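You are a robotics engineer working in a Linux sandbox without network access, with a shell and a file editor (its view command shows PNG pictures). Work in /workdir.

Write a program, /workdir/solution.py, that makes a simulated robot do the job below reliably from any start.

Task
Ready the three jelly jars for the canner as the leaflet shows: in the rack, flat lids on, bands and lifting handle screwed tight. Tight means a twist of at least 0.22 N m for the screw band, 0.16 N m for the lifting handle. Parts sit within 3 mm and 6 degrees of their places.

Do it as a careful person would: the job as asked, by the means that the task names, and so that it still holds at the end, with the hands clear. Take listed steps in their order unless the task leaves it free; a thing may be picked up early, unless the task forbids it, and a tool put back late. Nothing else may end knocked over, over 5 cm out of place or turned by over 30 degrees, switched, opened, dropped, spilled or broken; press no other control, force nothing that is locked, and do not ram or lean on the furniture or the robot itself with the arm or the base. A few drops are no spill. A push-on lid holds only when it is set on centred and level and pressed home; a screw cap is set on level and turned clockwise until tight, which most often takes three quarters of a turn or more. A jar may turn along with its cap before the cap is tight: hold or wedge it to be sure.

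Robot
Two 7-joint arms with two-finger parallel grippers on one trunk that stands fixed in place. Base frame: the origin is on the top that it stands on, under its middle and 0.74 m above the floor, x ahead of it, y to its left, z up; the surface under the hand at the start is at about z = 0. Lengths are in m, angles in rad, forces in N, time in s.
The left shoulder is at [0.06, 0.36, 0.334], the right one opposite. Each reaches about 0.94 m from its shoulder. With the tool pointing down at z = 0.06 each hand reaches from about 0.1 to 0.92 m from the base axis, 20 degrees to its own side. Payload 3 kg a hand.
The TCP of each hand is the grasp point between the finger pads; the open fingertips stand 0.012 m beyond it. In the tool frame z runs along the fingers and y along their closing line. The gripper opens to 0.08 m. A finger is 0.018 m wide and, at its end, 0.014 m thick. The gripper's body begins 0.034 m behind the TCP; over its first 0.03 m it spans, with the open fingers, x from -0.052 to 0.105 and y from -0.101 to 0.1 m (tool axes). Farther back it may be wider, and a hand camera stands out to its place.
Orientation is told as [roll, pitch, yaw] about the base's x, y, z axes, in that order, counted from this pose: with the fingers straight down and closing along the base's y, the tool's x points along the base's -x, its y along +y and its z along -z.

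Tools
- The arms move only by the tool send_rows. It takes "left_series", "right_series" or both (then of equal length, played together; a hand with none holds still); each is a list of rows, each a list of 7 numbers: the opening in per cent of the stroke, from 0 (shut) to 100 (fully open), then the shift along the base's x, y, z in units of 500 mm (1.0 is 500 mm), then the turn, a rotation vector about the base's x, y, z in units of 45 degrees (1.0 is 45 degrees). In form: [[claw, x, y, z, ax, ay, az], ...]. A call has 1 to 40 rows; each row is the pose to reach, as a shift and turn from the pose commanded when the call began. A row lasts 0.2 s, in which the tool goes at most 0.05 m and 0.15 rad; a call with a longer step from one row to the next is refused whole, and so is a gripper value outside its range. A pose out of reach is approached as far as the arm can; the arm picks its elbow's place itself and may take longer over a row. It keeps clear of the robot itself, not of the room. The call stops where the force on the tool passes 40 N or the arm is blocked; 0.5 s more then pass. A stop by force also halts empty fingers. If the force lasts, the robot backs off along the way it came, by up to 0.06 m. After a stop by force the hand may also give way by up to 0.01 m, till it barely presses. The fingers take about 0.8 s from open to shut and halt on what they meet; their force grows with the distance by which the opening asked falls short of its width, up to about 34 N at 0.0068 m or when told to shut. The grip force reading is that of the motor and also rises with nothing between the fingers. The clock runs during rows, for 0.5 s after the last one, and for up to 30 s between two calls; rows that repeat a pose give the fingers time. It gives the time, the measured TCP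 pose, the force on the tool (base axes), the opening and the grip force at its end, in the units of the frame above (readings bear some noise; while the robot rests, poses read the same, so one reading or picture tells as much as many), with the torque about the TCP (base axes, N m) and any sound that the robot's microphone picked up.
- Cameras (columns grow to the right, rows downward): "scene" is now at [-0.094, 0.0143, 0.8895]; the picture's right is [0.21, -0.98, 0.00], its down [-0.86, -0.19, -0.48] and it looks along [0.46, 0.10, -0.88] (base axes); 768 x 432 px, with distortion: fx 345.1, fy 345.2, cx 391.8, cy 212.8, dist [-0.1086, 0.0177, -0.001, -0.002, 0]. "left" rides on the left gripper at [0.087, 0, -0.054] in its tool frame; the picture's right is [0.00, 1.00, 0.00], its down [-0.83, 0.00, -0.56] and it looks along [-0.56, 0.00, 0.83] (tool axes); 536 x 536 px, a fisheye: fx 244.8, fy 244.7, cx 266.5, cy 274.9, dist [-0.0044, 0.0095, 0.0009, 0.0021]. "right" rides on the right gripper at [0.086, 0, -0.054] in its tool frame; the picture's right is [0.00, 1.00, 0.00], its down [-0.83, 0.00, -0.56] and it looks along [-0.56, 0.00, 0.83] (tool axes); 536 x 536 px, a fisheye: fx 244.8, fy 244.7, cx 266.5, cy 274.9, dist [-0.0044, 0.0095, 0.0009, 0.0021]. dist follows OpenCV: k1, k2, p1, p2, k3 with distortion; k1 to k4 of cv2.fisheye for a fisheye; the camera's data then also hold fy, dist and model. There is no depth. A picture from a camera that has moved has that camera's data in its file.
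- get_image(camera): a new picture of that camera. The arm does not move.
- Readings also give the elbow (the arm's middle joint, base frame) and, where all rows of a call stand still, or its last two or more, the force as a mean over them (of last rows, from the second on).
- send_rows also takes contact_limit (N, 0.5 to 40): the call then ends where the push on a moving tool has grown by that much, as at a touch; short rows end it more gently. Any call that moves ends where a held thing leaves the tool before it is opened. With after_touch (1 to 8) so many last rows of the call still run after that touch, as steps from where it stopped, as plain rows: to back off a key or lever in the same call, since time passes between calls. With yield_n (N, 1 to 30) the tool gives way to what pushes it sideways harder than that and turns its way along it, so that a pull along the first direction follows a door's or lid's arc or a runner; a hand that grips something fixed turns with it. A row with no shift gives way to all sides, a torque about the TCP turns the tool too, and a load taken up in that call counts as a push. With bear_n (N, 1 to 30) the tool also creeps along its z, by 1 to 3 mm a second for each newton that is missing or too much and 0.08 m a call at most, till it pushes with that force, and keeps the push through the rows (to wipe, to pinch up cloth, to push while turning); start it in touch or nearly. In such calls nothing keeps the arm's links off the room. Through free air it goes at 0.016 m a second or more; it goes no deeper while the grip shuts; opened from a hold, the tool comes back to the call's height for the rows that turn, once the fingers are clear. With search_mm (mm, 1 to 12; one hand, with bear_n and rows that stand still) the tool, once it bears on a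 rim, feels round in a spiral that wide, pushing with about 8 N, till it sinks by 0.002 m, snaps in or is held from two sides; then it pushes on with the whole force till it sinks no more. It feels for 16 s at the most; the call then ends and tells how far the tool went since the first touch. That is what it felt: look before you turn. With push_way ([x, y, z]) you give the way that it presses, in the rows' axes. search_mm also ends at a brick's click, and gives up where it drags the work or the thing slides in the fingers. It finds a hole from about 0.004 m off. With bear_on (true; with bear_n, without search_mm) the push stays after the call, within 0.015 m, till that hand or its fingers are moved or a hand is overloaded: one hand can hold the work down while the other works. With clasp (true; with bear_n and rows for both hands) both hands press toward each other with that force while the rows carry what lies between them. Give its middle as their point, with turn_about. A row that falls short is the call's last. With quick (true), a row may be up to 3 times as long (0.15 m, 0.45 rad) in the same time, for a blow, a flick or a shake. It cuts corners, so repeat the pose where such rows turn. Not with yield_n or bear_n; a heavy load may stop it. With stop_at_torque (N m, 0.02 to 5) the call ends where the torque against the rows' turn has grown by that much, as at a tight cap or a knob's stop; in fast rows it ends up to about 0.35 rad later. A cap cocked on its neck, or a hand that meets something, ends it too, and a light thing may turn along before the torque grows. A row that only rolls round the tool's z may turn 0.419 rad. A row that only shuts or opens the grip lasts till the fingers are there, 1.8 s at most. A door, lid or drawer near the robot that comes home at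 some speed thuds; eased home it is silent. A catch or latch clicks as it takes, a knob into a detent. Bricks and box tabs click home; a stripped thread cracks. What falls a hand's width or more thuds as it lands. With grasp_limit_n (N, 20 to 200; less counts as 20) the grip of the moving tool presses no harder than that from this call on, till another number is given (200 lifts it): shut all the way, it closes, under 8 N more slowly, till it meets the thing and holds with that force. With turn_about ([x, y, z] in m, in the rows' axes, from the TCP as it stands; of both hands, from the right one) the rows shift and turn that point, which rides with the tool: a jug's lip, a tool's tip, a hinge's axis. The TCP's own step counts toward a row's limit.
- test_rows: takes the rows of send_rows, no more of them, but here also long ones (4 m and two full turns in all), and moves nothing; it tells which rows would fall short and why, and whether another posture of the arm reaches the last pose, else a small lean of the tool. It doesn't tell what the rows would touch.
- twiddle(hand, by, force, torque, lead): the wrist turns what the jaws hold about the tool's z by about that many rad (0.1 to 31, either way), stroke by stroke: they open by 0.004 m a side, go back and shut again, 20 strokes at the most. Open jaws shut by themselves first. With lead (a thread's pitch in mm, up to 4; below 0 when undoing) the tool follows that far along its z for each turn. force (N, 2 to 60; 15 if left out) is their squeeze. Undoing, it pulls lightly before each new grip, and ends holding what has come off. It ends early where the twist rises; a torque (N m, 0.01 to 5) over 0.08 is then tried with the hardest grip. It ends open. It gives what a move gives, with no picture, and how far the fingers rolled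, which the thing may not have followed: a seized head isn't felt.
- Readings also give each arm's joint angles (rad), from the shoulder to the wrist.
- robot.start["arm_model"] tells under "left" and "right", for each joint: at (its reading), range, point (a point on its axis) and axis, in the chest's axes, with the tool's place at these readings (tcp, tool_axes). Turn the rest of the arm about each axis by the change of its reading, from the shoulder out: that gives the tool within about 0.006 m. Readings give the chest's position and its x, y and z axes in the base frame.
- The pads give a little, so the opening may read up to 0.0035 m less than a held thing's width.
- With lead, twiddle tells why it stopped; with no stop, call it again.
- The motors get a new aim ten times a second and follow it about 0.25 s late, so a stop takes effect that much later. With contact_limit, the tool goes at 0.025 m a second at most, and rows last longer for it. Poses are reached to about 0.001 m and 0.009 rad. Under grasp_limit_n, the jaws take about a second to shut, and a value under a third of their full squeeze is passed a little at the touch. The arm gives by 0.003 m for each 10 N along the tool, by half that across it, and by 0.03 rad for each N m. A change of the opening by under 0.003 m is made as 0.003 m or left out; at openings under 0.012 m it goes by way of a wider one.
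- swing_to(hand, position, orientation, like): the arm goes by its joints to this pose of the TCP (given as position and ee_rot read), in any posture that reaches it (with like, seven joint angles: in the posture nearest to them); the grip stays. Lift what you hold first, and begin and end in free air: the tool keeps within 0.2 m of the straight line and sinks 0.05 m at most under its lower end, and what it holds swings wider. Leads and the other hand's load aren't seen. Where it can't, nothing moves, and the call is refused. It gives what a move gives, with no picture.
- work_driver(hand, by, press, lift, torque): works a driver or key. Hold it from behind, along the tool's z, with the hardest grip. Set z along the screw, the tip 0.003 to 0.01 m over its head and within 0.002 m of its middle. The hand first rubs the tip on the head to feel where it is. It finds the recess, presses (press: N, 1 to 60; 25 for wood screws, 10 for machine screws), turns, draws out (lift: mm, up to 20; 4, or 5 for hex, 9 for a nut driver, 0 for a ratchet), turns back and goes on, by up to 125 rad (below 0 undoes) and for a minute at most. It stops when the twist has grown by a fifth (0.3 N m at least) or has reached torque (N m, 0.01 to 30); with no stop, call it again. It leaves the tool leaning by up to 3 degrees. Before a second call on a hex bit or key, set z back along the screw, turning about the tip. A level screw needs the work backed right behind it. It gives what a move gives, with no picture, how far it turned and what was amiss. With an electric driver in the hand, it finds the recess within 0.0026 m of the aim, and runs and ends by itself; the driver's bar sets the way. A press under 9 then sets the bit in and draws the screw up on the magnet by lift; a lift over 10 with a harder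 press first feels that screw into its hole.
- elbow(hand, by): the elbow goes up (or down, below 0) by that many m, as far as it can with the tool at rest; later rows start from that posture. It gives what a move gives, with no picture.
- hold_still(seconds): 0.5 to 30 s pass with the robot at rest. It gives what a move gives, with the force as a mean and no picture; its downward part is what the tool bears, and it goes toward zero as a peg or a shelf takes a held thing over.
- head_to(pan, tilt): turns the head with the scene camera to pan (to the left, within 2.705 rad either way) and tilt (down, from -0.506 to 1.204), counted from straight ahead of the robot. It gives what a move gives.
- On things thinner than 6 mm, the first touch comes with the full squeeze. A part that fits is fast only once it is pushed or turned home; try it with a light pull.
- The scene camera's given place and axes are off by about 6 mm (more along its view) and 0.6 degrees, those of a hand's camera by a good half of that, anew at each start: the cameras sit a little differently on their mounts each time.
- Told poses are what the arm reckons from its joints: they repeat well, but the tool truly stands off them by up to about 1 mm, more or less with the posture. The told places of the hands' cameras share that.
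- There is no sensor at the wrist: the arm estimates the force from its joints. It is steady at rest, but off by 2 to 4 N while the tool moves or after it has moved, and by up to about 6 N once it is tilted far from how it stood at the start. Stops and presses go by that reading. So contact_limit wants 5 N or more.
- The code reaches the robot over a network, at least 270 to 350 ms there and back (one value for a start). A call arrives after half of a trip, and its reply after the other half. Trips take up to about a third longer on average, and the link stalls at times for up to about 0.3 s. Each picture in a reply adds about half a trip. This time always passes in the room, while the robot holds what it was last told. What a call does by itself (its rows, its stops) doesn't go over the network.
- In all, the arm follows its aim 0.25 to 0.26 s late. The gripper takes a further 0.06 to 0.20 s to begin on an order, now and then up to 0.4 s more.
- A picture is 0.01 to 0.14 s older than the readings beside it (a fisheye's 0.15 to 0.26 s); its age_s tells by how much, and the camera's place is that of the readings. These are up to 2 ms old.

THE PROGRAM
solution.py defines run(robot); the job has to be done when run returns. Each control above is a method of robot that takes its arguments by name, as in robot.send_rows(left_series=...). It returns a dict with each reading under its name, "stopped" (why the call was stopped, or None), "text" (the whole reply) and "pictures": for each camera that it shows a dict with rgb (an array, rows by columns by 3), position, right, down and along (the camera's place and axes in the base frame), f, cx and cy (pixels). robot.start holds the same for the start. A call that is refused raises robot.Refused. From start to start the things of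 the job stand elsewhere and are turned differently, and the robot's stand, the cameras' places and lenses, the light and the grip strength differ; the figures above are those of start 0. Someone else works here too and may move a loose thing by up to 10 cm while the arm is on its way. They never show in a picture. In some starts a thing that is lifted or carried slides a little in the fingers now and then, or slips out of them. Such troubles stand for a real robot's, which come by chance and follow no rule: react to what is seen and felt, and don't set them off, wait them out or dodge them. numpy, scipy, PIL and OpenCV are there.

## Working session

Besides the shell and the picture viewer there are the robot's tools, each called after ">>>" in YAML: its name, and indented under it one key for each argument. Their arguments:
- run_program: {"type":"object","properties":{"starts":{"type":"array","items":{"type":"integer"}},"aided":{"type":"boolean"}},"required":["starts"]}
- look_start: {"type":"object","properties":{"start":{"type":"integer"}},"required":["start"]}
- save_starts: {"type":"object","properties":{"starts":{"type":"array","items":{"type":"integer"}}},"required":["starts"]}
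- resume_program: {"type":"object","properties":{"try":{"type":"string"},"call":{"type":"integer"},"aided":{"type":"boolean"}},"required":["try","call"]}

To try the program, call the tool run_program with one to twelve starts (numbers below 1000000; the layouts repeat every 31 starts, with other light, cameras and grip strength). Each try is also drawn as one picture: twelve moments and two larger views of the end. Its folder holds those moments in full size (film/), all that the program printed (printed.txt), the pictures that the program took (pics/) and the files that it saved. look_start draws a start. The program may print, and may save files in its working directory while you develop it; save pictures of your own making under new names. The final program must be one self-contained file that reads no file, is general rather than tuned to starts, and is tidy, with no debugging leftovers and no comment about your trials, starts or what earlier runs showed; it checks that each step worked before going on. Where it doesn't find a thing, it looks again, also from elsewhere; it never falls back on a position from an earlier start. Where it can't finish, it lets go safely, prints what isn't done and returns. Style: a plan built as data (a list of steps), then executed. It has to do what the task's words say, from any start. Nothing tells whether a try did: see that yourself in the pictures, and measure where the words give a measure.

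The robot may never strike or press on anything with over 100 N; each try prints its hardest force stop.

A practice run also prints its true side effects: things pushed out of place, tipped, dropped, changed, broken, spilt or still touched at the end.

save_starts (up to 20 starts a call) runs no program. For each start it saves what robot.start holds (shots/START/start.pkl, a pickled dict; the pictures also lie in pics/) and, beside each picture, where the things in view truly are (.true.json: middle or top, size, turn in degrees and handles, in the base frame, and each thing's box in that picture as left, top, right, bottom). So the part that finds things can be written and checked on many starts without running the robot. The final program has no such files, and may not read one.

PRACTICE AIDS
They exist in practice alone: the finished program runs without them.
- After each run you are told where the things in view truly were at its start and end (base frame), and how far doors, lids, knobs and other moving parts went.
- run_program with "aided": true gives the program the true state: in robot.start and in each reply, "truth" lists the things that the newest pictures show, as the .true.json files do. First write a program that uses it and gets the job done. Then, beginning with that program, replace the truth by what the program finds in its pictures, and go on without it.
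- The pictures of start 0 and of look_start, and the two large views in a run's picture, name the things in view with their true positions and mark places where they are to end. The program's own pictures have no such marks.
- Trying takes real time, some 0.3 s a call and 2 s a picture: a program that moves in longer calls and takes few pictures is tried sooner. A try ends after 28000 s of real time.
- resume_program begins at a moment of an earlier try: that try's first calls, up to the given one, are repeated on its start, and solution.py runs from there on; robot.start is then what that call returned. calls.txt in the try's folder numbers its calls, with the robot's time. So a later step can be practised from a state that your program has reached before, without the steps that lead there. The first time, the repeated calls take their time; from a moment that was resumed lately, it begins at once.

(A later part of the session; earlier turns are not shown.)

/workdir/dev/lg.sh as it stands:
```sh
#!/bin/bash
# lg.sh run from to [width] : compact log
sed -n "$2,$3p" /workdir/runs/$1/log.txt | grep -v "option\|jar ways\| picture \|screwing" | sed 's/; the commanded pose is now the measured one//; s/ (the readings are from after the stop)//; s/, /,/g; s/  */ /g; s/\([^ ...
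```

>>> run_program:
  starts: [68,70,73,74,75,77,78,79,81,82]
  aided: true

```text
start 68: the program ran to its end; ended at 490 s after 229 calls; force stops 6, the hardest at 59 N; side effects: cj jar1 is still touched; cj lid3 is still touched; picture: runs/031_start68/film.png
truly, at the start (base frame, m): canning rack middle [0.352, 0.19, 0.013], turned -90.0 degrees; currant jelly jar middle [0.215, 0.465, 0.031], turned -151.0 degrees; flat lid middle [0.265, -0.008, 0.029], turned -92.0 degrees; currant jelly jar middle [0.329, 0.411, 0.043], turned 38.0 degrees; flat lid middle [0.353, -0.011, 0.029], turned -92.0 degrees; currant jelly jar middle [0.465, 0.336, 0.038], turned -151.0 degrees; flat lid middle [0.441, -0.014, 0.029], turned -92.0 degrees; lifting handle middle [0.499, 0.515, 0.012], turned 93.0 degrees; screw band middle [0.24, -0.14, 0.016], turned 56.0 degrees; screw band middle [0.35, -0.097, 0.02], turned -92.0 degrees; screw band middle [0.481, -0.139, 0.015], turned 148.0 degrees; canning leaflet middle [0.632, 0.19, 0.133], turned -90.0 degrees; jar board middle [0.358, 0.396, 0.02], turned -85.0 degrees; yellow t-shirt middle [0.537, -0.285, 0.006], its own corners (two of the hem, then the upper outer ends) [[0.371, -0.409, 0.002], [0.703, -0.409, 0.002], [0.605, -0.306, 0.005], [0.468, -0.301, 0.005]], the middle of its top edge [0.537, -0.385, 0.006], 51% lying open
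truly, at the end (base frame, m): canning rack middle [0.354, 0.188, 0.013], turned -92.0 degrees; currant jelly jar middle [0.44, -0.562, 0.31], turned 146.0 degrees; flat lid middle [0.33, 0.235, 0.065], turned -137.0 degrees; currant jelly jar middle [0.405, 0.188, 0.034], turned -143.0 degrees; flat lid middle [0.405, 0.188, 0.065], turned -77.0 degrees; currant jelly jar middle [0.329, 0.235, 0.034], turned -128.0 degrees; flat lid middle [0.44, -0.561, 0.342], turned -28.0 degrees; lifting handle middle [0.499, 0.515, 0.012], turned 93.0 degrees; screw band middle [0.24, -0.14, 0.016], turned 56.0 degrees; screw band middle [0.35, -0.097, 0.02], turned -92.0 degrees; screw band middle [0.481, -0.139, 0.015], turned 148.0 degrees; jar board middle [0.358, 0.396, 0.02], turned -85.0 degrees; yellow t-shirt middle [0.537, -0.285, 0.006], its own corners (two of the hem, then the upper outer ends) [[0.371, -0.409, 0.002], [0.703, -0.409, 0.002], [0.605, -0.306, 0.005], [0.468, -0.301, 0.005]], the middle of its top edge [0.537, -0.385, 0.006], 51% lying open
Trying again: the lid does not sit in its place
Trying again: the place for the lid does not show
Trying again: the right hand did not get where it was sent (stopped in row 4 (right hand): the force on the tool passed its limit at 40 N (the readings are from after the stop); the commanded pose is now the measured one)
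Trying again: the right hand did not get where it was sent (stopped in row 5 (right hand): the force on the tool passed its limit at 40 N (the readings are from after the stop); the commanded pose is now the measured one)
Trying again: the right hand did not get where it was sent (stopped in row 5 (right hand): the force on the tool passed its limit at 42 N (the readings are from after the stop); the commanded pose is now the measured one)
Trying again: the right hand did not get where it was sent (stopped in row 5 (right hand): the force on the tool passed its limit at 59 N (the readings are from after the stop); the commanded pose is now the measured one)
Trying again: the right hand did not get where it was sent (stopped in row 5 (right hand): the force on the tool passed its limit at 47 N (the readings are from after the stop); the commanded pose is now the measured one)
While clearing the hands: the right hand did not get where it was sent (stopped in row 4 (right hand): the force on the tool passed its limit at 43 N (the readings are from after the stop); the commanded pose is now the measured one)
Not done: flat lid onto jar 3; screw band onto jar 1; screw band of jar 1 tight; screw band onto jar 2; screw band of jar 2 tight; screw band onto jar 3; screw band of jar 3 tight; lifting handle onto the stud; lifting handle tight

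start 70: the program ran to its end; ended at 540 s after 235 calls; force stops 0; side effects: none; picture: runs/031_start70/film.png
truly, at the start (base frame, m): canning rack middle [0.352, 0.19, 0.013], turned -90.0 degrees; currant jelly jar middle [0.224, 0.47, 0.031], turned 111.0 degrees; flat lid middle [0.28, 0.005, 0.029], turned -94.0 degrees; currant jelly jar middle [0.329, 0.39, 0.043], turned -90.0 degrees; flat lid middle [0.368, -0.001, 0.029], turned -94.0 degrees; currant jelly jar middle [0.414, 0.39, 0.043], turned -90.0 degrees; flat lid middle [0.456, -0.007, 0.029], turned -94.0 degrees; lifting handle middle [0.451, 0.446, 0.019], turned -125.0 degrees; screw band middle [0.234, -0.109, 0.016], turned -136.0 degrees; screw band middle [0.362, -0.087, 0.02], turned -94.0 degrees; screw band middle [0.457, -0.144, 0.017], turned -119.0 degrees; canning leaflet middle [0.635, 0.235, 0.133], turned -88.0 degrees; yellow t-shirt middle [0.537, -0.285, 0.006], its own corners (two of the hem, then the upper outer ends) [[0.371, -0.409, 0.002], [0.703, -0.409, 0.002], [0.605, -0.306, 0.005], [0.468, -0.301, 0.005]], the middle of its top edge [0.537, -0.385, 0.006], 51% lying open; jar board middle [0.362, 0.39, 0.02], turned -90.0 degrees; lid board middle [0.365, -0.044, 0.014], turned -94.0 degrees
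truly, at the end (base frame, m): canning rack middle [0.353, 0.195, 0.013], turned -91.0 degrees; currant jelly jar middle [0.326, 0.15, 0.034], turned 6.0 degrees; flat lid middle [0.293, 0.197, 0.005], turned 137.0 degrees; currant jelly jar middle [0.406, 0.195, 0.034], turned -123.0 degrees; flat lid middle [0.406, 0.194, 0.065], turned -34.0 degrees; currant jelly jar middle [0.328, 0.241, 0.034], turned 47.0 degrees; flat lid middle [0.329, 0.242, 0.065], turned -64.0 degrees; lifting handle middle [0.451, 0.446, 0.019], turned -125.0 degrees; screw band middle [0.234, -0.109, 0.016], turned -136.0 degrees; screw band middle [0.362, -0.087, 0.02], turned -94.0 degrees; screw band middle [0.457, -0.144, 0.017], turned -119.0 degrees; jar board middle [0.362, 0.39, 0.02], turned -90.0 degrees; yellow t-shirt middle [0.537, -0.285, 0.006], its own corners (two of the hem, then the upper outer ends) [[0.371, -0.409, 0.002], [0.703, -0.409, 0.002], [0.605, -0.306, 0.005], [0.468, -0.301, 0.005]], the middle of its top edge [0.537, -0.385, 0.006], 51% lying open
Trying again: the lid is no longer between the fingers
Trying again: there is no room to grasp a lid
Trying again: there is no room to grasp a lid
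Trying again: there is no room to grasp a lid
Trying again: there is no room to grasp a lid
Trying again: there is no room to grasp a lid
Trying again: there is no room to grasp a lid
Trying again: there is no room to grasp a lid
Not done: flat lid onto jar 3; screw band onto jar 1; screw band of jar 1 tight; screw band onto jar 2; screw band of jar 2 tight; screw band onto jar 3; screw band of jar 3 tight; lifting handle onto the stud; lifting handle tight

start 73: the program ran to its end; ended at 765 s after 399 calls; force stops 0; side effects: none; picture: runs/031_start73/film.png
truly, at the start (base frame, m): canning rack middle [0.352, -0.06, 0.013], turned -90.0 degrees; currant jelly jar middle [0.193, 0.167, 0.031], turned -100.0 degrees; flat lid middle [0.285, -0.269, 0.029], turned -92.0 degrees; currant jelly jar middle [0.336, 0.142, 0.043], turned -93.0 degrees; flat lid middle [0.373, -0.271, 0.029], turned -92.0 degrees; currant jelly jar middle [0.421, 0.138, 0.043], turned -93.0 degrees; flat lid middle [0.461, -0.274, 0.029], turned -92.0 degrees; lifting handle middle [0.499, 0.183, 0.019], turned -147.0 degrees; screw band middle [0.282, -0.355, 0.02], turned -92.0 degrees; screw band middle [0.357, -0.359, 0.02], turned -16.0 degrees; screw band middle [0.472, -0.38, 0.02], turned 147.0 degrees; canning leaflet middle [0.628, -0.073, 0.133], turned -93.0 degrees; yellow t-shirt middle [0.537, -0.535, 0.006], its own corners (two of the hem, then the upper outer ends) [[0.371, -0.659, 0.002], [0.703, -0.659, 0.002], [0.605, -0.556, 0.005], [0.468, -0.551, 0.005]], the middle of its top edge [0.537, -0.635, 0.006], 51% lying open; lid board middle [0.371, -0.314, 0.014], turned -92.0 degrees; jar board middle [0.369, 0.141, 0.02], turned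 -93.0 degrees
truly, at the end (base frame, m): canning rack middle [0.357, -0.07, 0.013], turned -92.0 degrees; currant jelly jar middle [0.329, -0.114, 0.034], turned -169.0 degrees; flat lid middle [0.334, -0.024, 0.065], turned -77.0 degrees; currant jelly jar middle [0.409, -0.071, 0.034], turned -126.0 degrees; flat lid middle [0.409, -0.072, 0.065], turned -126.0 degrees; currant jelly jar middle [0.334, -0.024, 0.034], turned -152.0 degrees; flat lid middle [0.329, -0.113, 0.065], turned -131.0 degrees; lifting handle middle [0.357, -0.07, 0.072], turned -57.0 degrees; screw band middle [0.334, -0.024, 0.062], turned -176.0 degrees; screw band middle [0.409, -0.071, 0.062], turned -119.0 degrees; screw band middle [0.329, -0.114, 0.062], turned 98.0 degrees; yellow t-shirt middle [0.537, -0.535, 0.006], its own corners (two of the hem, then the upper outer ends) [[0.371, -0.659, 0.002], [0.703, -0.659, 0.002], [0.605, -0.556, 0.005], [0.468, -0.551, 0.005]], the middle of its top edge [0.537, -0.635, 0.006], 51% lying open; jar board middle [0.369, 0.141, 0.02], turned -93.0 degrees; lid board middle [0.371, -0.314, 0.014], turned -92.0 degrees
The jars are ready for the canner.

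start 74: the program ran to its end; ended at 221 s after 100 calls; force stops 0; side effects: none; picture: runs/031_start74/film.png
truly, at the start (base frame, m): canning rack middle [0.352, -0.11, 0.013], turned -90.0 degrees; currant jelly jar middle [0.171, 0.112, 0.031], turned -75.0 degrees; flat lid middle [0.287, -0.316, 0.029], turned -95.0 degrees; currant jelly jar middle [0.498, 0.162, 0.037], turned 21.0 degrees; flat lid middle [0.375, -0.323, 0.029], turned -95.0 degrees; currant jelly jar middle [0.414, 0.09, 0.043], turned -90.0 degrees; flat lid middle [0.463, -0.331, 0.029], turned -95.0 degrees; lifting handle middle [0.216, 0.031, 0.019], turned 164.0 degrees; screw band middle [0.281, -0.44, 0.02], turned 74.0 degrees; screw band middle [0.368, -0.409, 0.02], turned -95.0 degrees; screw band middle [0.451, -0.438, 0.02], turned -41.0 degrees; canning leaflet middle [0.632, -0.11, 0.133], turned -90.0 degrees; lid board middle [0.371, -0.366, 0.014], turned -95.0 degrees; jar board middle [0.362, 0.09, 0.02], turned -90.0 degrees; yellow t-shirt middle [0.537, -0.585, 0.006], its own corners (two of the hem, then the upper outer ends) [[0.371, -0.709, 0.002], [0.703, -0.709, 0.002], [0.605, -0.606, 0.005], [0.468, -0.601, 0.005]], the middle of its top edge [0.537, -0.685, 0.006], 51% lying open
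truly, at the end (base frame, m): canning rack middle [0.349, -0.111, 0.013], turned -89.0 degrees; currant jelly jar middle [0.323, -0.066, 0.034], turned -102.0 degrees; flat lid middle [0.287, -0.316, 0.029], turned -95.0 degrees; currant jelly jar middle [0.533, 0.249, 0.026], turned -27.0 degrees; flat lid middle [0.375, -0.323, 0.029], turned -95.0 degrees; currant jelly jar middle [0.4, -0.111, 0.034], turned 1.0 degrees; flat lid middle [0.463, -0.331, 0.029], turned -95.0 degrees; lifting handle middle [0.215, 0.03, 0.019], turned 164.0 degrees; screw band middle [0.281, -0.44, 0.02], turned 74.0 degrees; screw band middle [0.368, -0.409, 0.02], turned -95.0 degrees; screw band middle [0.451, -0.438, 0.02], turned -41.0 degrees; jar board middle [0.36, 0.088, 0.02], turned -91.0 degrees; canning leaflet middle [0.632, -0.11, 0.133], turned -90.0 degrees; yellow t-shirt middle [0.537, -0.585, 0.006], its own corners (two of the hem, then the upper outer ends) [[0.371, -0.709, 0.002], [0.703, -0.709, 0.002], [0.605, -0.606, 0.005], [0.468, -0.601, 0.005]], the middle of its top edge [0.537, -0.685, 0.006], 51% lying open; lid board middle [0.371, -0.366, 0.014], turned -95.0 degrees
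Trying again: the jar is no longer between the fingers
Trying again: the left hand did not get where it was sent (stopped in row 2 (left hand): the arm was blocked (forearm on something outside); the commanded pose is now the measured one)
Trying again: the left hand did not get where it was sent (stopped in row 2 (left hand): the arm was blocked (forearm on something outside); the commanded pose is now the measured one)
Trying again: the left hand did not get where it was sent (stopped in row 2 (left hand): the arm was blocked (forearm on something outside); the commanded pose is now the measured one)
Trying again: the left hand did not get where it was sent (stopped in row 2 (left hand): the arm was blocked (forearm on something outside); the commanded pose is now the measured one)
Trying again: the left hand did not get where it was sent (stopped in row 2 (left hand): the arm was blocked (forearm on something outside); the commanded pose is now the measured one)
Trying again: the left hand did not get where it was sent (stopped in row 2 (left hand): the arm was blocked (forearm on something outside); the commanded pose is now the measured one)
While clearing the hands: the left hand did not get where it was sent (stopped in row 2 (left hand): the arm was blocked (forearm on something outside); the commanded pose is now the measured one)
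While clearing the hands: the left hand did not get where it was sent (stopped (left hand): the arm was blocked (forearm on something outside); the commanded pose is now the measured one)
Not done: jar 3 into the rack; flat lid onto jar 1; flat lid onto jar 2; flat lid onto jar 3; screw band onto jar 1; screw band of jar 1 tight; screw band onto jar 2; screw band of jar 2 tight; screw band onto jar 3; screw band of jar 3 tight; lifting handle onto the stud; lifting handle tight

start 75: the program ran to its end; ended at 852 s after 426 calls; force stops 0; side effects: none; picture: runs/031_start75/film.png
truly, at the start (base frame, m): canning rack middle [0.352, -0.11, 0.013], turned -90.0 degrees; currant jelly jar middle [0.214, 0.134, 0.043], turned 126.0 degrees; flat lid middle [0.264, -0.302, 0.029], turned -90.0 degrees; currant jelly jar middle [0.309, 0.041, 0.043], turned -89.0 degrees; flat lid middle [0.352, -0.302, 0.029], turned -90.0 degrees; currant jelly jar middle [0.467, 0.021, 0.038], turned -46.0 degrees; flat lid middle [0.44, -0.302, 0.029], turned -90.0 degrees; lifting handle middle [0.486, 0.132, 0.02], turned -128.0 degrees; screw band middle [0.264, -0.388, 0.02], turned -90.0 degrees; screw band middle [0.352, -0.388, 0.02], turned -90.0 degrees; screw band middle [0.489, -0.432, 0.014], turned 55.0 degrees; canning leaflet middle [0.632, -0.11, 0.133], turned -90.0 degrees; yellow t-shirt middle [0.537, -0.585, 0.006], its own corners (two of the hem, then the upper outer ends) [[0.371, -0.709, 0.002], [0.703, -0.709, 0.002], [0.605, -0.606, 0.005], [0.468, -0.601, 0.005]], the middle of its top edge [0.537, -0.685, 0.006], 51% lying open; lid board middle [0.352, -0.345, 0.014], turned -90.0 degrees; jar board middle [0.362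, 0.09, 0.02], turned -90.0 degrees
truly, at the end (base frame, m): canning rack middle [0.352, -0.114, 0.013], turned -92.0 degrees; currant jelly jar middle [0.327, -0.068, 0.034], turned 38.0 degrees; flat lid middle [0.327, -0.069, 0.065], turned -104.0 degrees; currant jelly jar middle [0.404, -0.115, 0.034], turned 163.0 degrees; flat lid middle [0.404, -0.116, 0.065], turned -121.0 degrees; currant jelly jar middle [0.324, -0.158, 0.034], turned -90.0 degrees; flat lid middle [0.324, -0.158, 0.065], turned -116.0 degrees; lifting handle middle [0.352, -0.114, 0.072], turned -50.0 degrees; screw band middle [0.327, -0.068, 0.062], turned 112.0 degrees; screw band middle [0.404, -0.115, 0.062], turned 169.0 degrees; screw band middle [0.324, -0.158, 0.062], turned -14.0 degrees; yellow t-shirt middle [0.537, -0.585, 0.006], its own corners (two of the hem, then the upper outer ends) [[0.371, -0.709, 0.002], [0.703, -0.709, 0.002], [0.605, -0.606, 0.005], [0.468, -0.601, 0.005]], the middle of its top edge [0.537, -0.685, 0.006], 51% lying open; jar board middle [0.362, 0.09, 0.02], turned -90.0 degrees; lid board middle [0.352, -0.345, 0.014], turned -90.0 degrees
The jars are ready for the canner.

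start 77: the program ran to its end; ended at 978 s after 474 calls; force stops 1, the hardest at 40 N; side effects: none; picture: runs/031_start77/film.png
truly, at the start (base frame, m): canning rack middle [0.352, -0.11, 0.013], turned -90.0 degrees; currant jelly jar middle [0.182, 0.111, 0.036], turned -143.0 degrees; flat lid middle [0.283, -0.346, 0.029], turned -89.0 degrees; currant jelly jar middle [0.329, 0.09, 0.043], turned -90.0 degrees; flat lid middle [0.371, -0.344, 0.029], turned -89.0 degrees; currant jelly jar middle [0.419, 0.019, 0.037], turned 124.0 degrees; flat lid middle [0.459, -0.342, 0.029], turned -89.0 degrees; lifting handle middle [0.387, 0.202, 0.012], turned 84.0 degrees; screw band middle [0.26, -0.443, 0.02], turned -55.0 degrees; screw band middle [0.374, -0.43, 0.02], turned -89.0 degrees; screw band middle [0.491, -0.444, 0.02], turned -136.0 degrees; lid board middle [0.373, -0.387, 0.014], turned -89.0 degrees; canning leaflet middle [0.633, -0.111, 0.133], turned -88.0 degrees; yellow t-shirt middle [0.537, -0.585, 0.006], its own corners (two of the hem, then the upper outer ends) [[0.371, -0.709, 0.002], [0.703, -0.709, 0.002], [0.605, -0.606, 0.005], [0.468, -0.601, 0.005]], the middle of its top edge [0.537, -0.685, 0.006], 51% lying open; jar board middle [0.362, 0.09, 0.02], turned -90.0 degrees
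truly, at the end (base frame, m): canning rack middle [0.355, -0.119, 0.013], turned -88.0 degrees; currant jelly jar middle [0.331, -0.165, 0.034], turned 168.0 degrees; flat lid middle [0.328, -0.075, 0.065], turned -73.0 degrees; currant jelly jar middle [0.407, -0.117, 0.034], turned 148.0 degrees; flat lid middle [0.407, -0.117, 0.065], turned -120.0 degrees; currant jelly jar middle [0.328, -0.075, 0.034], turned -178.0 degrees; flat lid middle [0.331, -0.165, 0.065], turned -105.0 degrees; lifting handle middle [0.355, -0.119, 0.072], turned 68.0 degrees; screw band middle [0.331, -0.165, 0.062], turned -97.0 degrees; screw band middle [0.328, -0.075, 0.062], turned 109.0 degrees; screw band middle [0.407, -0.117, 0.062], turned 121.0 degrees; yellow t-shirt middle [0.537, -0.585, 0.006], its own corners (two of the hem, then the upper outer ends) [[0.371, -0.709, 0.002], [0.703, -0.709, 0.002], [0.605, -0.606, 0.005], [0.468, -0.601, 0.005]], the middle of its top edge [0.537, -0.685, 0.006], 51% lying open; jar board middle [0.362, 0.09, 0.02], turned -90.0 degrees; lid board middle [0.373, -0.387, 0.014], turned -89.0 degrees
Trying again: the jar is not where it was seen
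Trying again: the right hand did not get where it was sent (stopped in row 11 (right hand): the force on the tool changed by as much as was asked; the commanded pose now lies on the row's line, as far along as the tool got)
Trying again: there is no room to turn the handle
The jars are ready for the canner.

start 78: the program ran to its end; ended at 979 s after 481 calls; force stops 0; side effects: none; picture: runs/031_start78/film.png
truly, at the start (base frame, m): canning rack middle [0.352, -0.11, 0.013], turned -90.0 degrees; currant jelly jar middle [0.197, 0.105, 0.038], turned 165.0 degrees; flat lid middle [0.254, -0.303, 0.029], turned -90.0 degrees; currant jelly jar middle [0.304, 0.063, 0.043], turned 147.0 degrees; flat lid middle [0.342, -0.303, 0.029], turned -90.0 degrees; currant jelly jar middle [0.42, 0.091, 0.043], turned -87.0 degrees; flat lid middle [0.43, -0.303, 0.029], turned -90.0 degrees; lifting handle middle [0.501, 0.138, 0.02], turned 92.0 degrees; screw band middle [0.247, -0.384, 0.02], turned 118.0 degrees; screw band middle [0.354, -0.44, 0.017], turned -112.0 degrees; screw band middle [0.485, -0.406, 0.016], turned 71.0 degrees; lid board middle [0.343, -0.346, 0.014], turned -90.0 degrees; canning leaflet middle [0.632, -0.11, 0.133], turned -90.0 degrees; yellow t-shirt middle [0.537, -0.585, 0.006], its own corners (two of the hem, then the upper outer ends) [[0.371, -0.709, 0.002], [0.703, -0.709, 0.002], [0.605, -0.606, 0.005], [0.468, -0.601, 0.005]], the middle of its top edge [0.537, -0.685, 0.006], 51% lying open; jar board middle [0.368, 0.088, 0.02], turned -87.0 degrees
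truly, at the end (base frame, m): canning rack middle [0.359, -0.115, 0.013], turned -88.0 degrees; currant jelly jar middle [0.334, -0.16, 0.034], turned -154.0 degrees; flat lid middle [0.334, -0.16, 0.065], turned -99.0 degrees; currant jelly jar middle [0.411, -0.114, 0.034], turned 44.0 degrees; flat lid middle [0.411, -0.114, 0.065], turned -131.0 degrees; currant jelly jar middle [0.331, -0.07, 0.034], turned -150.0 degrees; flat lid middle [0.331, -0.071, 0.065], turned 131.0 degrees; lifting handle middle [0.359, -0.115, 0.072], turned 11.0 degrees; screw band middle [0.334, -0.16, 0.062], turned -66.0 degrees; screw band middle [0.331, -0.07, 0.062], turned -138.0 degrees; screw band middle [0.411, -0.114, 0.062], turned -89.0 degrees; yellow t-shirt middle [0.537, -0.585, 0.006], its own corners (two of the hem, then the upper outer ends) [[0.371, -0.709, 0.002], [0.703, -0.709, 0.002], [0.605, -0.606, 0.005], [0.468, -0.601, 0.005]], the middle of its top edge [0.537, -0.685, 0.006], 51% lying open; jar board middle [0.368, 0.088, 0.02], turned -87.0 degrees; lid board middle [0.343, -0.346, 0.014], turned -90.0 degrees
solution.py:22: RuntimeWarning: invalid value encountered in arcsin
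  return "(%.1f %.1f %.1f p%.1f r%.1f)" % (*(1000 * g[:3, 3]), np.degrees(np.arctan2(a[0], -a[2])), np.degrees(np.arcsin(a[1])))
The jars are ready for the canner.

start 79: the program ran to its end; ended at 947 s after 467 calls; force stops 2, the hardest at 40 N; side effects: none; picture: runs/031_start79/film.png
truly, at the start (base frame, m): canning rack middle [0.352, 0.19, 0.013], turned -90.0 degrees; currant jelly jar middle [0.272, 0.479, 0.031], turned -1.0 degrees; flat lid middle [0.283, -0.014, 0.029], turned -91.0 degrees; currant jelly jar middle [0.328, 0.358, 0.043], turned -65.0 degrees; flat lid middle [0.371, -0.015, 0.029], turned -91.0 degrees; currant jelly jar middle [0.414, 0.39, 0.043], turned -90.0 degrees; flat lid middle [0.458, -0.017, 0.029], turned -91.0 degrees; lifting handle middle [0.496, 0.428, 0.02], turned -137.0 degrees; screw band middle [0.224, -0.151, 0.014], turned 46.0 degrees; screw band middle [0.375, -0.113, 0.02], turned 55.0 degrees; screw band middle [0.486, -0.118, 0.02], turned 98.0 degrees; canning leaflet middle [0.632, 0.19, 0.133], turned -90.0 degrees; yellow t-shirt middle [0.537, -0.285, 0.006], its own corners (two of the hem, then the upper outer ends) [[0.371, -0.409, 0.002], [0.703, -0.409, 0.002], [0.605, -0.306, 0.005], [0.468, -0.301, 0.005]], the middle of its top edge [0.537, -0.385, 0.006], 51% lying open; jar board middle [0.362, 0.39, 0.02], turned -90.0 degrees; lid board middle [0.37, -0.058, 0.014], turned -91.0 degrees
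truly, at the end (base frame, m): canning rack middle [0.364, 0.214, 0.013], turned -91.0 degrees; currant jelly jar middle [0.337, 0.17, 0.034], turned -113.0 degrees; flat lid middle [0.339, 0.259, 0.065], turned 176.0 degrees; currant jelly jar middle [0.416, 0.214, 0.034], turned -117.0 degrees; flat lid middle [0.416, 0.213, 0.065], turned -98.0 degrees; currant jelly jar middle [0.339, 0.259, 0.034], turned 13.0 degrees; flat lid middle [0.336, 0.17, 0.065], turned -159.0 degrees; lifting handle middle [0.364, 0.214, 0.072], turned -42.0 degrees; screw band middle [0.337, 0.17, 0.062], turned -167.0 degrees; screw band middle [0.416, 0.214, 0.062], turned -82.0 degrees; screw band middle [0.339, 0.259, 0.062], turned -5.0 degrees; jar board middle [0.363, 0.39, 0.02], turned -90.0 degrees; yellow t-shirt middle [0.537, -0.285, 0.006], its own corners (two of the hem, then the upper outer ends) [[0.371, -0.409, 0.002], [0.703, -0.409, 0.002], [0.605, -0.306, 0.005], [0.468, -0.301, 0.005]], the middle of its top edge [0.537, -0.385, 0.006], 51% lying open
The jars are ready for the canner.

start 81: the program ran to its end; ended at 975 s after 489 calls; force stops 0; side effects: none; picture: runs/031_start81/film.png
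truly, at the start (base frame, m): canning rack middle [0.352, 0.19, 0.013], turned -90.0 degrees; currant jelly jar middle [0.225, 0.467, 0.037], turned -25.0 degrees; flat lid middle [0.274, 0.013, 0.029], turned -101.0 degrees; currant jelly jar middle [0.329, 0.39, 0.043], turned -90.0 degrees; flat lid middle [0.36, -0.004, 0.029], turned -101.0 degrees; currant jelly jar middle [0.42, 0.317, 0.037], turned -167.0 degrees; flat lid middle [0.446, -0.021, 0.029], turned -101.0 degrees; lifting handle middle [0.43, 0.412, 0.023], turned 31.0 degrees; screw band middle [0.208, -0.079, 0.017], turned 39.0 degrees; screw band middle [0.346, -0.114, 0.02], turned -105.0 degrees; screw band middle [0.43, -0.105, 0.02], turned -101.0 degrees; yellow t-shirt middle [0.537, -0.285, 0.006], its own corners (two of the hem, then the upper outer ends) [[0.371, -0.409, 0.002], [0.703, -0.409, 0.002], [0.605, -0.306, 0.005], [0.468, -0.301, 0.005]], the middle of its top edge [0.537, -0.385, 0.006], 51% lying open; canning leaflet middle [0.64, 0.195, 0.133], turned -88.0 degrees; jar board middle [0.362, 0.39, 0.02], turned -90.0 degrees; lid board middle [0.352, -0.046, 0.014], turned -101.0 degrees
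truly, at the end (base frame, m): canning rack middle [0.352, 0.195, 0.013], turned -91.0 degrees; currant jelly jar middle [0.325, 0.151, 0.034], turned 9.0 degrees; flat lid middle [0.405, 0.194, 0.065], turned -138.0 degrees; currant jelly jar middle [0.405, 0.194, 0.034], turned 167.0 degrees; flat lid middle [0.327, 0.24, 0.065], turned -123.0 degrees; currant jelly jar middle [0.327, 0.24, 0.034], turned -175.0 degrees; flat lid middle [0.325, 0.15, 0.065], turned -128.0 degrees; lifting handle middle [0.352, 0.195, 0.072], turned -60.0 degrees; screw band middle [0.325, 0.151, 0.062], turned -176.0 degrees; screw band middle [0.405, 0.194, 0.062], turned 136.0 degrees; screw band middle [0.327, 0.24, 0.062], turned 160.0 degrees; jar board middle [0.362, 0.39, 0.02], turned -90.0 degrees; yellow t-shirt middle [0.537, -0.285, 0.006], its own corners (two of the hem, then the upper outer ends) [[0.371, -0.409, 0.002], [0.703, -0.409, 0.002], [0.605, -0.306, 0.005], [0.468, -0.301, 0.005]], the middle of its top edge [0.537, -0.385, 0.006], 51% lying open
Trying again: the jar is no longer between the fingers
Trying again: the lid is no longer between the fingers
Trying again: the fingers did not close on the handle
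The jars are ready for the canner.

start 82: the program ran to its end; ended at 1068 s after 503 calls; force stops 0; side effects: none; picture: runs/031_start82/film.png
truly, at the start (base frame, m): canning rack middle [0.352, 0.19, 0.013], turned -90.0 degrees; currant jelly jar middle [0.222, 0.484, 0.031], turned -115.0 degrees; flat lid middle [0.274, -0.003, 0.029], turned -89.0 degrees; currant jelly jar middle [0.329, 0.39, 0.043], turned -90.0 degrees; flat lid middle [0.362, -0.001, 0.029], turned -89.0 degrees; currant jelly jar middle [0.414, 0.39, 0.043], turned -90.0 degrees; flat lid middle [0.45, 0.001, 0.029], turned -89.0 degrees; lifting handle middle [0.462, 0.416, 0.019], turned -23.0 degrees; screw band middle [0.237, -0.127, 0.015], turned 15.0 degrees; screw band middle [0.361, -0.137, 0.017], turned 73.0 degrees; screw band middle [0.476, -0.1, 0.02], turned -120.0 degrees; yellow t-shirt middle [0.537, -0.285, 0.006], its own corners (two of the hem, then the upper outer ends) [[0.371, -0.409, 0.002], [0.703, -0.409, 0.002], [0.605, -0.306, 0.005], [0.468, -0.301, 0.005]], the middle of its top edge [0.537, -0.385, 0.006], 51% lying open; canning leaflet middle [0.644, 0.126, 0.133], turned -91.0 degrees; jar board middle [0.362, 0.39, 0.02], turned -90.0 degrees; lid board middle [0.363, -0.044, 0.014], turned -89.0 degrees
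truly, at the end (base frame, m): canning rack middle [0.359, 0.205, 0.013], turned -91.0 degrees; currant jelly jar middle [0.333, 0.161, 0.034], turned 74.0 degrees; flat lid middle [0.334, 0.25, 0.065], turned -110.0 degrees; currant jelly jar middle [0.411, 0.204, 0.034], turned -129.0 degrees; flat lid middle [0.41, 0.204, 0.065], turned -97.0 degrees; currant jelly jar middle [0.334, 0.25, 0.034], turned 24.0 degrees; flat lid middle [0.333, 0.161, 0.065], turned -125.0 degrees; lifting handle middle [0.359, 0.205, 0.072], turned -167.0 degrees; screw band middle [0.334, 0.25, 0.062], turned 165.0 degrees; screw band middle [0.333, 0.161, 0.062], turned -3.0 degrees; screw band middle [0.411, 0.204, 0.062], turned 156.0 degrees; jar board middle [0.362, 0.39, 0.02], turned -90.0 degrees; yellow t-shirt middle [0.537, -0.285, 0.006], its own corners (two of the hem, then the upper outer ends) [[0.371, -0.409, 0.002], [0.703, -0.409, 0.002], [0.605, -0.306, 0.005], [0.468, -0.301, 0.005]], the middle of its top edge [0.537, -0.385, 0.006], 51% lying open
Trying again: the jar does not go down into its place
The jars are ready for the canner.
```

```bash
cd /workdir; grep -n "STEP\|TROUBLE" runs/031_start68/log.txt | cut -c1-150; grep -n "STEP\|TROUBLE" runs/031_start70/log.txt | cut -c1-150;  grep -n "STEP\|TROUBLE" runs/031_start74/log.txt | cut -c1-150
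```

```text
111:STEP jar 1 into the rack
161:STEP jar 2 into the rack
213:STEP jar 3 into the rack
269:STEP jar 3 into the rack
313:STEP flat lid onto jar 1
363:STEP flat lid onto jar 2
402:STEP flat lid onto jar 3
450:TROUBLE the lid does not sit in its place 
484:STEP flat lid onto jar 3
533:TROUBLE the place for the lid does not show 
541:TROUBLE the right hand did not get where it was sent (stopped in row 4 (right hand): the force on the tool passed its limit at 40 N (the readings 
549:TROUBLE the right hand did not get where it was sent (stopped in row 5 (right hand): the force on the tool passed its limit at 40 N (the readings 
557:TROUBLE the right hand did not get where it was sent (stopped in row 5 (right hand): the force on the tool passed its limit at 42 N (the readings 
565:TROUBLE the right hand did not get where it was sent (stopped in row 5 (right hand): the force on the tool passed its limit at 59 N (the readings 
573:TROUBLE the right hand did not get where it was sent (stopped in row 5 (right hand): the force on the tool passed its limit at 47 N (the readings 
110:STEP jar 1 into the rack
154:STEP jar 2 into the rack
203:STEP jar 3 into the rack
259:STEP jar 3 into the rack
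301:STEP flat lid onto jar 1
346:STEP flat lid onto jar 2
369:TROUBLE the lid is no longer between the fingers 
410:STEP flat lid onto jar 2
453:STEP flat lid onto jar 3
456:TROUBLE there is no room to grasp a lid 
499:STEP flat lid onto jar 3
502:TROUBLE there is no room to grasp a lid 
544:STEP flat lid onto jar 3
547:TROUBLE there is no room to grasp a lid 
591:STEP flat lid onto jar 3
594:TROUBLE there is no room to grasp a lid 
636:STEP flat lid onto jar 3
639:TROUBLE there is no room to grasp a lid 
682:STEP flat lid onto jar 3
763:TROUBLE there is no room to grasp a lid 
808:STEP flat lid onto jar 3
811:TROUBLE there is no room to grasp a lid 
108:STEP jar 1 into the rack
157:STEP jar 2 into the rack
226:STEP jar 3 into the rack
254:TROUBLE the jar is no longer between the fingers 
258:TROUBLE the left hand did not get where it was sent (stopped in row 2 (left hand): the arm was blocked (forearm on something outside); the command
260:TROUBLE the left hand did not get where it was sent (stopped in row 2 (left hand): the arm was blocked (forearm on something outside); the command
262:TROUBLE the left hand did not get where it was sent (stopped in row 2 (left hand): the arm was blocked (forearm on something outside); the command
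264:TROUBLE the left hand did not get where it was sent (stopped in row 2 (left hand): the arm was blocked (forearm on something outside); the command
266:TROUBLE the left hand did not get where it was sent (stopped in row 2 (left hand): the arm was blocked (forearm on something outside); the command
268:TROUBLE the left hand did not get where it was sent (stopped in row 2 (left hand): the arm was blocked (forearm on something outside); the command
```

View /workdir/runs/031_start68/film.png

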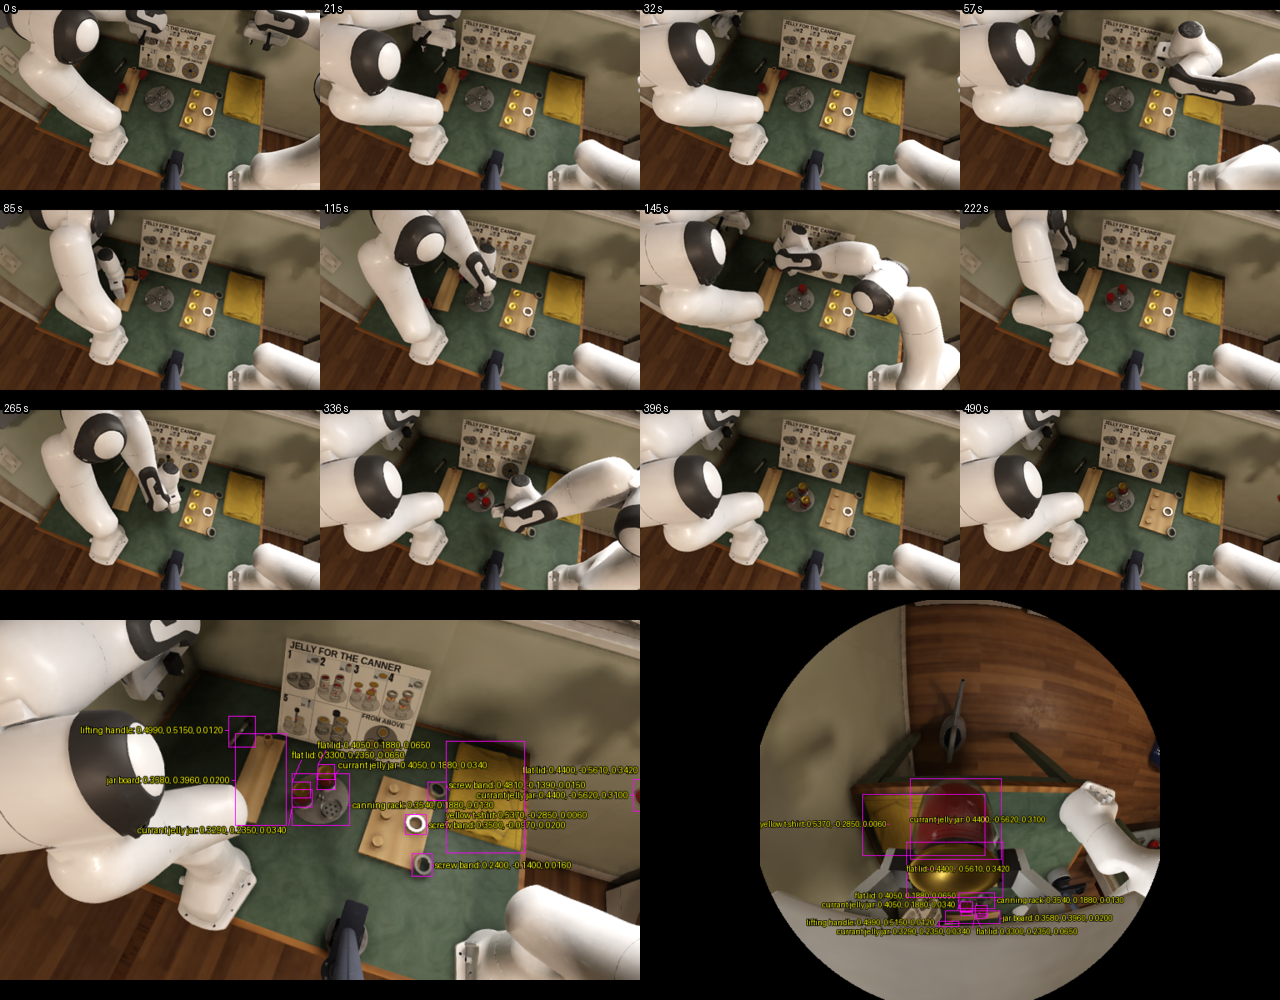

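```bash
cd /workdir; dev/lg.sh 031_start68 402 545 210
```

```text
STEP flat lid onto jar 3
PLAN lid [ .4412 -.0126 .0295] tilt 0 2
 #159 r 360.7 [.331,.2333,.1284] [-.003,.072,-.264] F [2.0,2.1,-1.8] Tz -.03 w .0694 .1 q [1.04,.58,.09,1.8,.03,.79,1.37] 
route right [ .4412 -.0126 .1098] [ .75 .29 -.01 2.35 .01 .5 1.26] 1 free top .13
 #160 r 362.8 [.4413,-.0126,.1095] [.004,.002,-.524] F [2.4,1.8,-2.7] Tz .03 w .0694 .0 q [.76,.29,-.02,2.35,.02,.5,1.25] 
 near lid [ .0635 -.0558] [ .0771 -.0047 . ] [ .1062 -.0118] .79
 ERR lid [.4 1.4 .5] tilt .0 true 0 [.441,-.014,.029] -92.0
 #162 r 364.7 [.4414,-.0119,.0952] [-.004,-.002,-.524] F [-.1,2.0,-1.2] Tz -.07 w .0694 .1 q [.77,.33,-.02,2.34,.01,.48,1.26] 
 #163 r 368.2 [.4411,-.0131,.0394] [-.005,-.002,-.524] F [1.4,.8,-1.1] Tz .1 w .0694 .1 q [.76,.47,-.02,2.31,.02,.36,1.25] 
 #164 r 369.9 [.4412,-.0131,.0395] [-.004,-.002,-.524] F [1.4,.8,-1.0] Tz .11 w .0473 30.7 q [.76,.47,-.02,2.31,.02,.36,1.25] 
 #165 r 371.5 [.4413,-.0133,.0974] [-.005,-.002,-.524] F [2.2,2.6,-4.2] Tz -.11 w .0473 30.0 q [.76,.32,-.02,2.34,.01,.48,1.25] 
route right [.3256 .1429 .135 ] [ 1.09 .35 -. 2.15 . .64 1.61] 1 held top .13
 #166 r 373.4 [.325,.1431,.1351] [-.002,-.002,-.524] F [1.5,2.0,-2.1] Tz -.09 w .0473 29.2 q [1.08,.35,.01,2.15,-.01,.64,1.61] 
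 grip lid (.1 .0 10.0 p.0 r.0) slid (.4 .1 -2.5 p-.5 r.0) .13 -> .89
 ERR lid by touch [ 1. -.4 -.1] tilt .2 true 0 [.326,.143,.125] -92.0
 stack 2 jar [-.3654 .0015] .5648
 ERR jar [-.9 -. . ] tilt .0 true 0 [.326,.143,.034] 88.0
 #168 r 375.9 [.3259,.1432,.0828] [.003,.005,-.523] F [1.1,1.8,-2.7] Tz .1 w .0473 29.6 q [1.07,.46,.01,2.15,-.0,.52,1.61] 
 miss [-.6403 -.3217 .1968]
 #169 r 377.2 [.3248,.1428,.0832] [.003,.005,-.523] F [2.8,1.2,-2.6] Tz .07 w .0473 30.4 q [1.07,.46,.01,2.15,-.0,.52,1.61] 
 miss [ .4597 .0783 -.2032]
 #170 r 378.4 [.326,.1429,.0828] [.003,.005,-.523] F [2.3,2.1,-2.6] Tz .03 w .0473 29.2 q [1.07,.46,.01,2.15,-.0,.52,1.61] 
 miss [-.7403 -.0217 .1968]
 #171 r 379.7 [.3249,.1427,.0832] [.003,.005,-.523] F [1.9,.2,-2.7] Tz .03 w .0473 29.4 q [1.07,.46,.01,2.15,-.0,.52,1.61] 
 ERR lid over its place [-.2 -.2 .2] tilt .3 true 1 [.325,.143,.073] -92.0
 #172 r 382.5 [.3256,.144,.0768] [.012,.004,-.524] F [.6,-2.0,9.3] Tz -.03 w .0473 29.7 q [1.07,.48,.01,2.15,-.0,.5,1.61] 
 #173 r 384.6 [.3259,.1443,.0767] [.016,.005,-.524] F [1.5,-.4,10.4] Tz .0 w .0473 30.1 q [1.07,.48,.01,2.15,-.0,.5,1.61] 
 high .0017
 #174 r 386.6 [.3259,.1443,.0768] [.016,.005,-.524] F [1.2,.2,-1.8] Tz -.07 w .0614 .1 q [1.07,.48,.01,2.15,-.0,.5,1.61] 
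 #175 r 388.2 [.3247,.1421,.1105] [.003,.003,-.524] F [-.1,.4,-4.0] Tz -.1 w .0614 .0 q [1.07,.4,.01,2.16,-.0,.58,1.61] 
 #176 r 389.5 [.3247,.142,.1306] [.003,.003,-.524] F [.6,2.4,-3.4] Tz -.06 w .0614 .0 q [1.07,.36,.01,2.16,-.0,.62,1.61] 
 placed? lid off [1.4 2.1] moved [.7181 .5788] score .77 tipped .80 tilt 5.3
 ERR lid [.6 .1 . ] tilt .0 true 0 [.326,.145,.065] -92.0
TROUBLE the lid does not sit in its place 
 #178 r 391.6 [.3251,.1416,.1709] [.003,.003,-.524] F [-.3,.3,-4.0] Tz -.16 w .0614 .0 q [1.07,.28,.02,2.15,-.0,.7,1.61] 
 #179 r 392.9 [.325,.1412,.1802] [.003,.003,-.524] F [.4,1.7,-2.7] Tz .03 w .0614 .2 q [1.07,.26,.02,2.15,-.0,.73,1.61] 
route right [ .44 -.56 .34] [-.31 -.37 -.16 2.43 -.07 1.07 1.14] 1 free top .34
 #180 r 396.2 [.4398,-.5604,.3395] [.0,-.002,-1.571] F [-.8,.8,-2.5] Tz -.08 w .0614 .1 q [-.31,-.37,-.17,2.44,-.07,1.07,1.14] 
route left [.3773 .1904 .2074] [ .06 -.1 .31 2.5 .28 1.23 .32] 1 free top .34
 #181 l 400.7 [.3771,.1901,.2073] [.0,.527,.122] F [2.8,.6,1.4] Tz .09 w .0668 .1 q [.0,-.1,.37,2.5,.29,1.23,.32] 
route left [.3507 .1639 .2074] [ .8 -.16 -.05 2.58 -.38 1.16 -.49] 1 free top .21
 #183 l 403.5 [.3508,.1643,.2074] [-.002,.527,-1.483] F [2.5,2.0,2.9] Tz .31 w .0668 .0 q [.77,-.16,-.02,2.58,-.38,1.16,-.5] 
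route left [.4309 .2059 .1927] [ .36 -.2 .03 2.7 .01 .63 -2.59] 1 free top .21
 #185 l 407.9 [.4311,.2061,.1924] [.0,-.003,-2.979] F [-.6,.5,2.5] Tz .13 w .0668 .0 q [.39,-.19,-.0,2.7,.0,.64,-2.59] 
 rack rim [ 3.7 -2.2] .7934
 rack turn .0 2.9
 ERR rack [ .9 -. -. ] tilt .0 true 0 [.354,.188,.013] -92.0
 cup 0 .0 .983
 stack 0 lid [-3. 2.8] .7581
 ERR lid [.9 .3 . ] tilt .0 true 0 [.405,.188,.065] -77.0
 cup 1 .0 1.0
 stack 1 lid [-3.2 2.1] .9115
 ERR lid [ .1 -. . ] tilt .0 true 0 [.33,.235,.065] -137.0
 cup 2 .0 .8697
 stack 2 jar [-5.5 1.6] .5473
 ERR jar [-3.7 -2.6 . ] tilt .0 true 0 [.327,.145,.034] 88.0
 found lid [.33 .235 .0648] tilt 1 .92 apart .000
 found lid [.33 .2349 .0648] tilt 2 .92 apart .000
 found lid [.3267 .1461 .0673] tilt 9 .77 apart .003
 found lid [.4048 .1886 .0666] tilt 11 .72 apart .002
 found lid [.318 .1357 .0088] tilt 23 .31 apart .057
 found handle [.5403 .1101 .0646] tilt 3 .25 apart .411
 found handle [.364 .1773 .0903] tilt 86 .17 apart .372
 found handle [.3757 .1703 .0798] tilt 80 .13 apart .372
STEP flat lid onto jar 3
PLAN lid [.3258 .1445 .065 ] tilt 0 2
route left [.36 .56 .34] [-.52 -.6 -.06 2.62 -.04 1.12 -2.13] 1 free top .34
 #187 l 414.7 [.3596,.5604,.3405] [.002,.001,-1.566] F [1.4,.1,1.4] Tz .11 w .0668 .1 q [-.51,-.6,-.07,2.62,-.04,1.12,-2.12] 
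 #188 r 416.1 [.4404,-.5597,.3394] [-.002,-.004,-1.569] F [.4,1.5,-3.2] Tz -.1 w .0694 .1 q [-.31,-.37,-.16,2.43,-.07,1.07,1.14] 
route right [.3258 .1445 .1453] [ 1.1 .33 -.02 2.15 .01 .66 .56] 1 free top .34
 #189 r 419.1 [.5493,-.2083,.2591] [-.012,-.017,-.524] F [1.2,-.2,-.3] Tz .1 w .0694 .1 q [.32,-.02,-.01,2.29,-.03,.86,.85] 
 #190 r 421.3 [.3253,.1443,.1448] [-.002,.0,.524] F [1.8,1.4,-.8] Tz .02 w .0694 .1 q [1.08,.34,.01,2.15,-.01,.66,.57] 
 near lid [.6112 .794 ] [ .7 .6 -1.4] [.0481 .0497] .92
 ERR lid [ .6 .2 -1.4] tilt 6.2 true 0 [.326,.145,.065] -92.0
 #192 r 424.0 [.3221,.1404,.129] [.037,-.105,.525] F [-.2,.7,-2.6] Tz -.06 w .0694 .0 q [1.1,.33,-.0,2.25,-.05,.46,.61] 
 #193 r 427.4 [.3265,.1446,.0739] [.037,-.105,.525] F [.6,.6,-3.5] Tz .11 w .0694 .0 q [1.09,.47,-.01,2.21,-.06,.35,.61] 
 #194 r 429.1 [.3263,.1442,.0742] [.033,-.098,.525] F [-.3,2.3,-1.4] Tz .07 w .0481 29.4 q [1.09,.47,-.0,2.21,-.06,.36,.61] 
 #195 r 430.5 [.3262,.1435,.1041] [.031,-.096,.525] F [1.0,1.0,-2.4] Tz -.06 w .0481 29.9 q [1.09,.4,-.0,2.22,-.06,.42,.61] 
route right [.3236 .1423 .1356] [ 1.1 .35 -.01 2.16 .01 .63 1.61] 1 held top .14
 #196 r 433.0 [.3238,.1426,.1353] [-.002,.003,-.516] F [.0,.8,-3.1] Tz -.04 w .0481 29.7 q [1.09,.35,-.0,2.16,.01,.64,1.6] 
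 grip lid (.4 .0 10.6 p.0 r.0) slid (1.6 1.0 -5.0 p-6.9 r.0) .45 -> .75
 ERR lid by touch [-.5 . 2.3] tilt .2 true 6 [.323,.143,.127] -152.0
 stack 2 jar [ 4.4 -6.7] .2163
 ERR jar [ 7.7 -7.2 -62. ] tilt .0 true 6 [.32,.143,.096] 28.0
 rack rim [-2.5 .3] .6839
 rack turn 4.0 2.8
 ERR rack [-1.6 .2 -. ] tilt .0 true 0 [.354,.188,.013] -92.0
 stack 2 jar [ 1.7 -.3] .1568
 ERR jar [ 5.7 -2.6 -62. ] tilt .0 true 6 [.32,.143,.096] 28.0
route right [.3186 .1845 .2059] [ 1.1 .37 -.03 1.88 .28 1.03 .91] 1 held top .21
 #198 r 435.9 [.3182,.1846,.2052] [.0,.262,-.004] F [3.2,1.7,-4.3] Tz .11 w .0481 29.1 q [1.07,.37,-.0,1.88,.27,1.03,.92] 
 stack 2 jar [ 2.5 -4. ] .084
 ERR jar [-78.5 -51.4 . ] tilt .0 true 0 [.405,.188,.034] -143.0
 rack rim [-.5956 -.8762] .7084
 rack turn .0 1.1
 ERR rack [-2.2 -.7 -. ] tilt .0 true 0 [.354,.188,.013] -92.0
 stack 2 jar [ 3.5 -3.2] .0835
 ERR jar [-78.1 -51.5 . ] tilt .0 true 0 [.405,.188,.034] -143.0
TROUBLE the place for the lid does not show 
 #200 r 437.9 [.3187,.1849,.2161] [.0,.26,-.004] F [1.6,1.0,-1.1] Tz .09 w .0481 29.7 q [1.07,.36,-.0,1.88,.26,1.05,.92] 
route right [.4397 .0825 .0981] [ .9 .46 -.04 2.1 .03 .58 -1.78] 1 held top .22
 #201 r 444.1 [.4394,.0825,.0978] [.003,.002,2.615] F [.3,1.6,-2.9] Tz -.01 w .0481 29.7 q [.85,.46,.01,2.09,-.01,.59,-1.74] 
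 grip lid (.4 .0 10.6 p.0 r.0) slid (.3 1.4 -2.6 p-5.1 r.0) .37 -> .74
 ERR lid by touch [-1.8 -.5 1.8] tilt .2 true 5 [.441,.081,.089] 28.0
 #203 r 446.3 [.4429,.0865,.0699] [-.01,.0,2.622] F [.1,-.4,-.5] Tz .0 w .0481 29.8 q [.83,.53,.03,2.08,-.02,.52,-1.74] ['stops so far: 1,the hardest at 40 N','stopped in row 4 (right hand): the force on the to
TROUBLE the right hand did not get where it was sent (stopped in row 4 (right hand): the force on the tool passed its limit at 40 N) 
 #204 r 447.7 [.4422,.0859,.0977] [-.009,.0,2.622] F [.5,3.3,-2.6] Tz -.2 w .0481 29.7 q [.83,.47,.03,2.09,-.02,.58,-1.74] ['stops so far: 1,the hardest at 40 N']
route right [.4397 .0825 .0981] [ .9 .46 -.04 2.1 .03 .58 -1.78] 1 held top .10
 #205 r 450.4 [.44,.083,.0986] [-.002,-.002,2.62] F [2.3,1.9,-3.3] Tz -.19 w .0481 29.7 q [.86,.46,.0,2.09,-.0,.58,-1.76] ['stops so far: 1,the hardest at 40 N']
```

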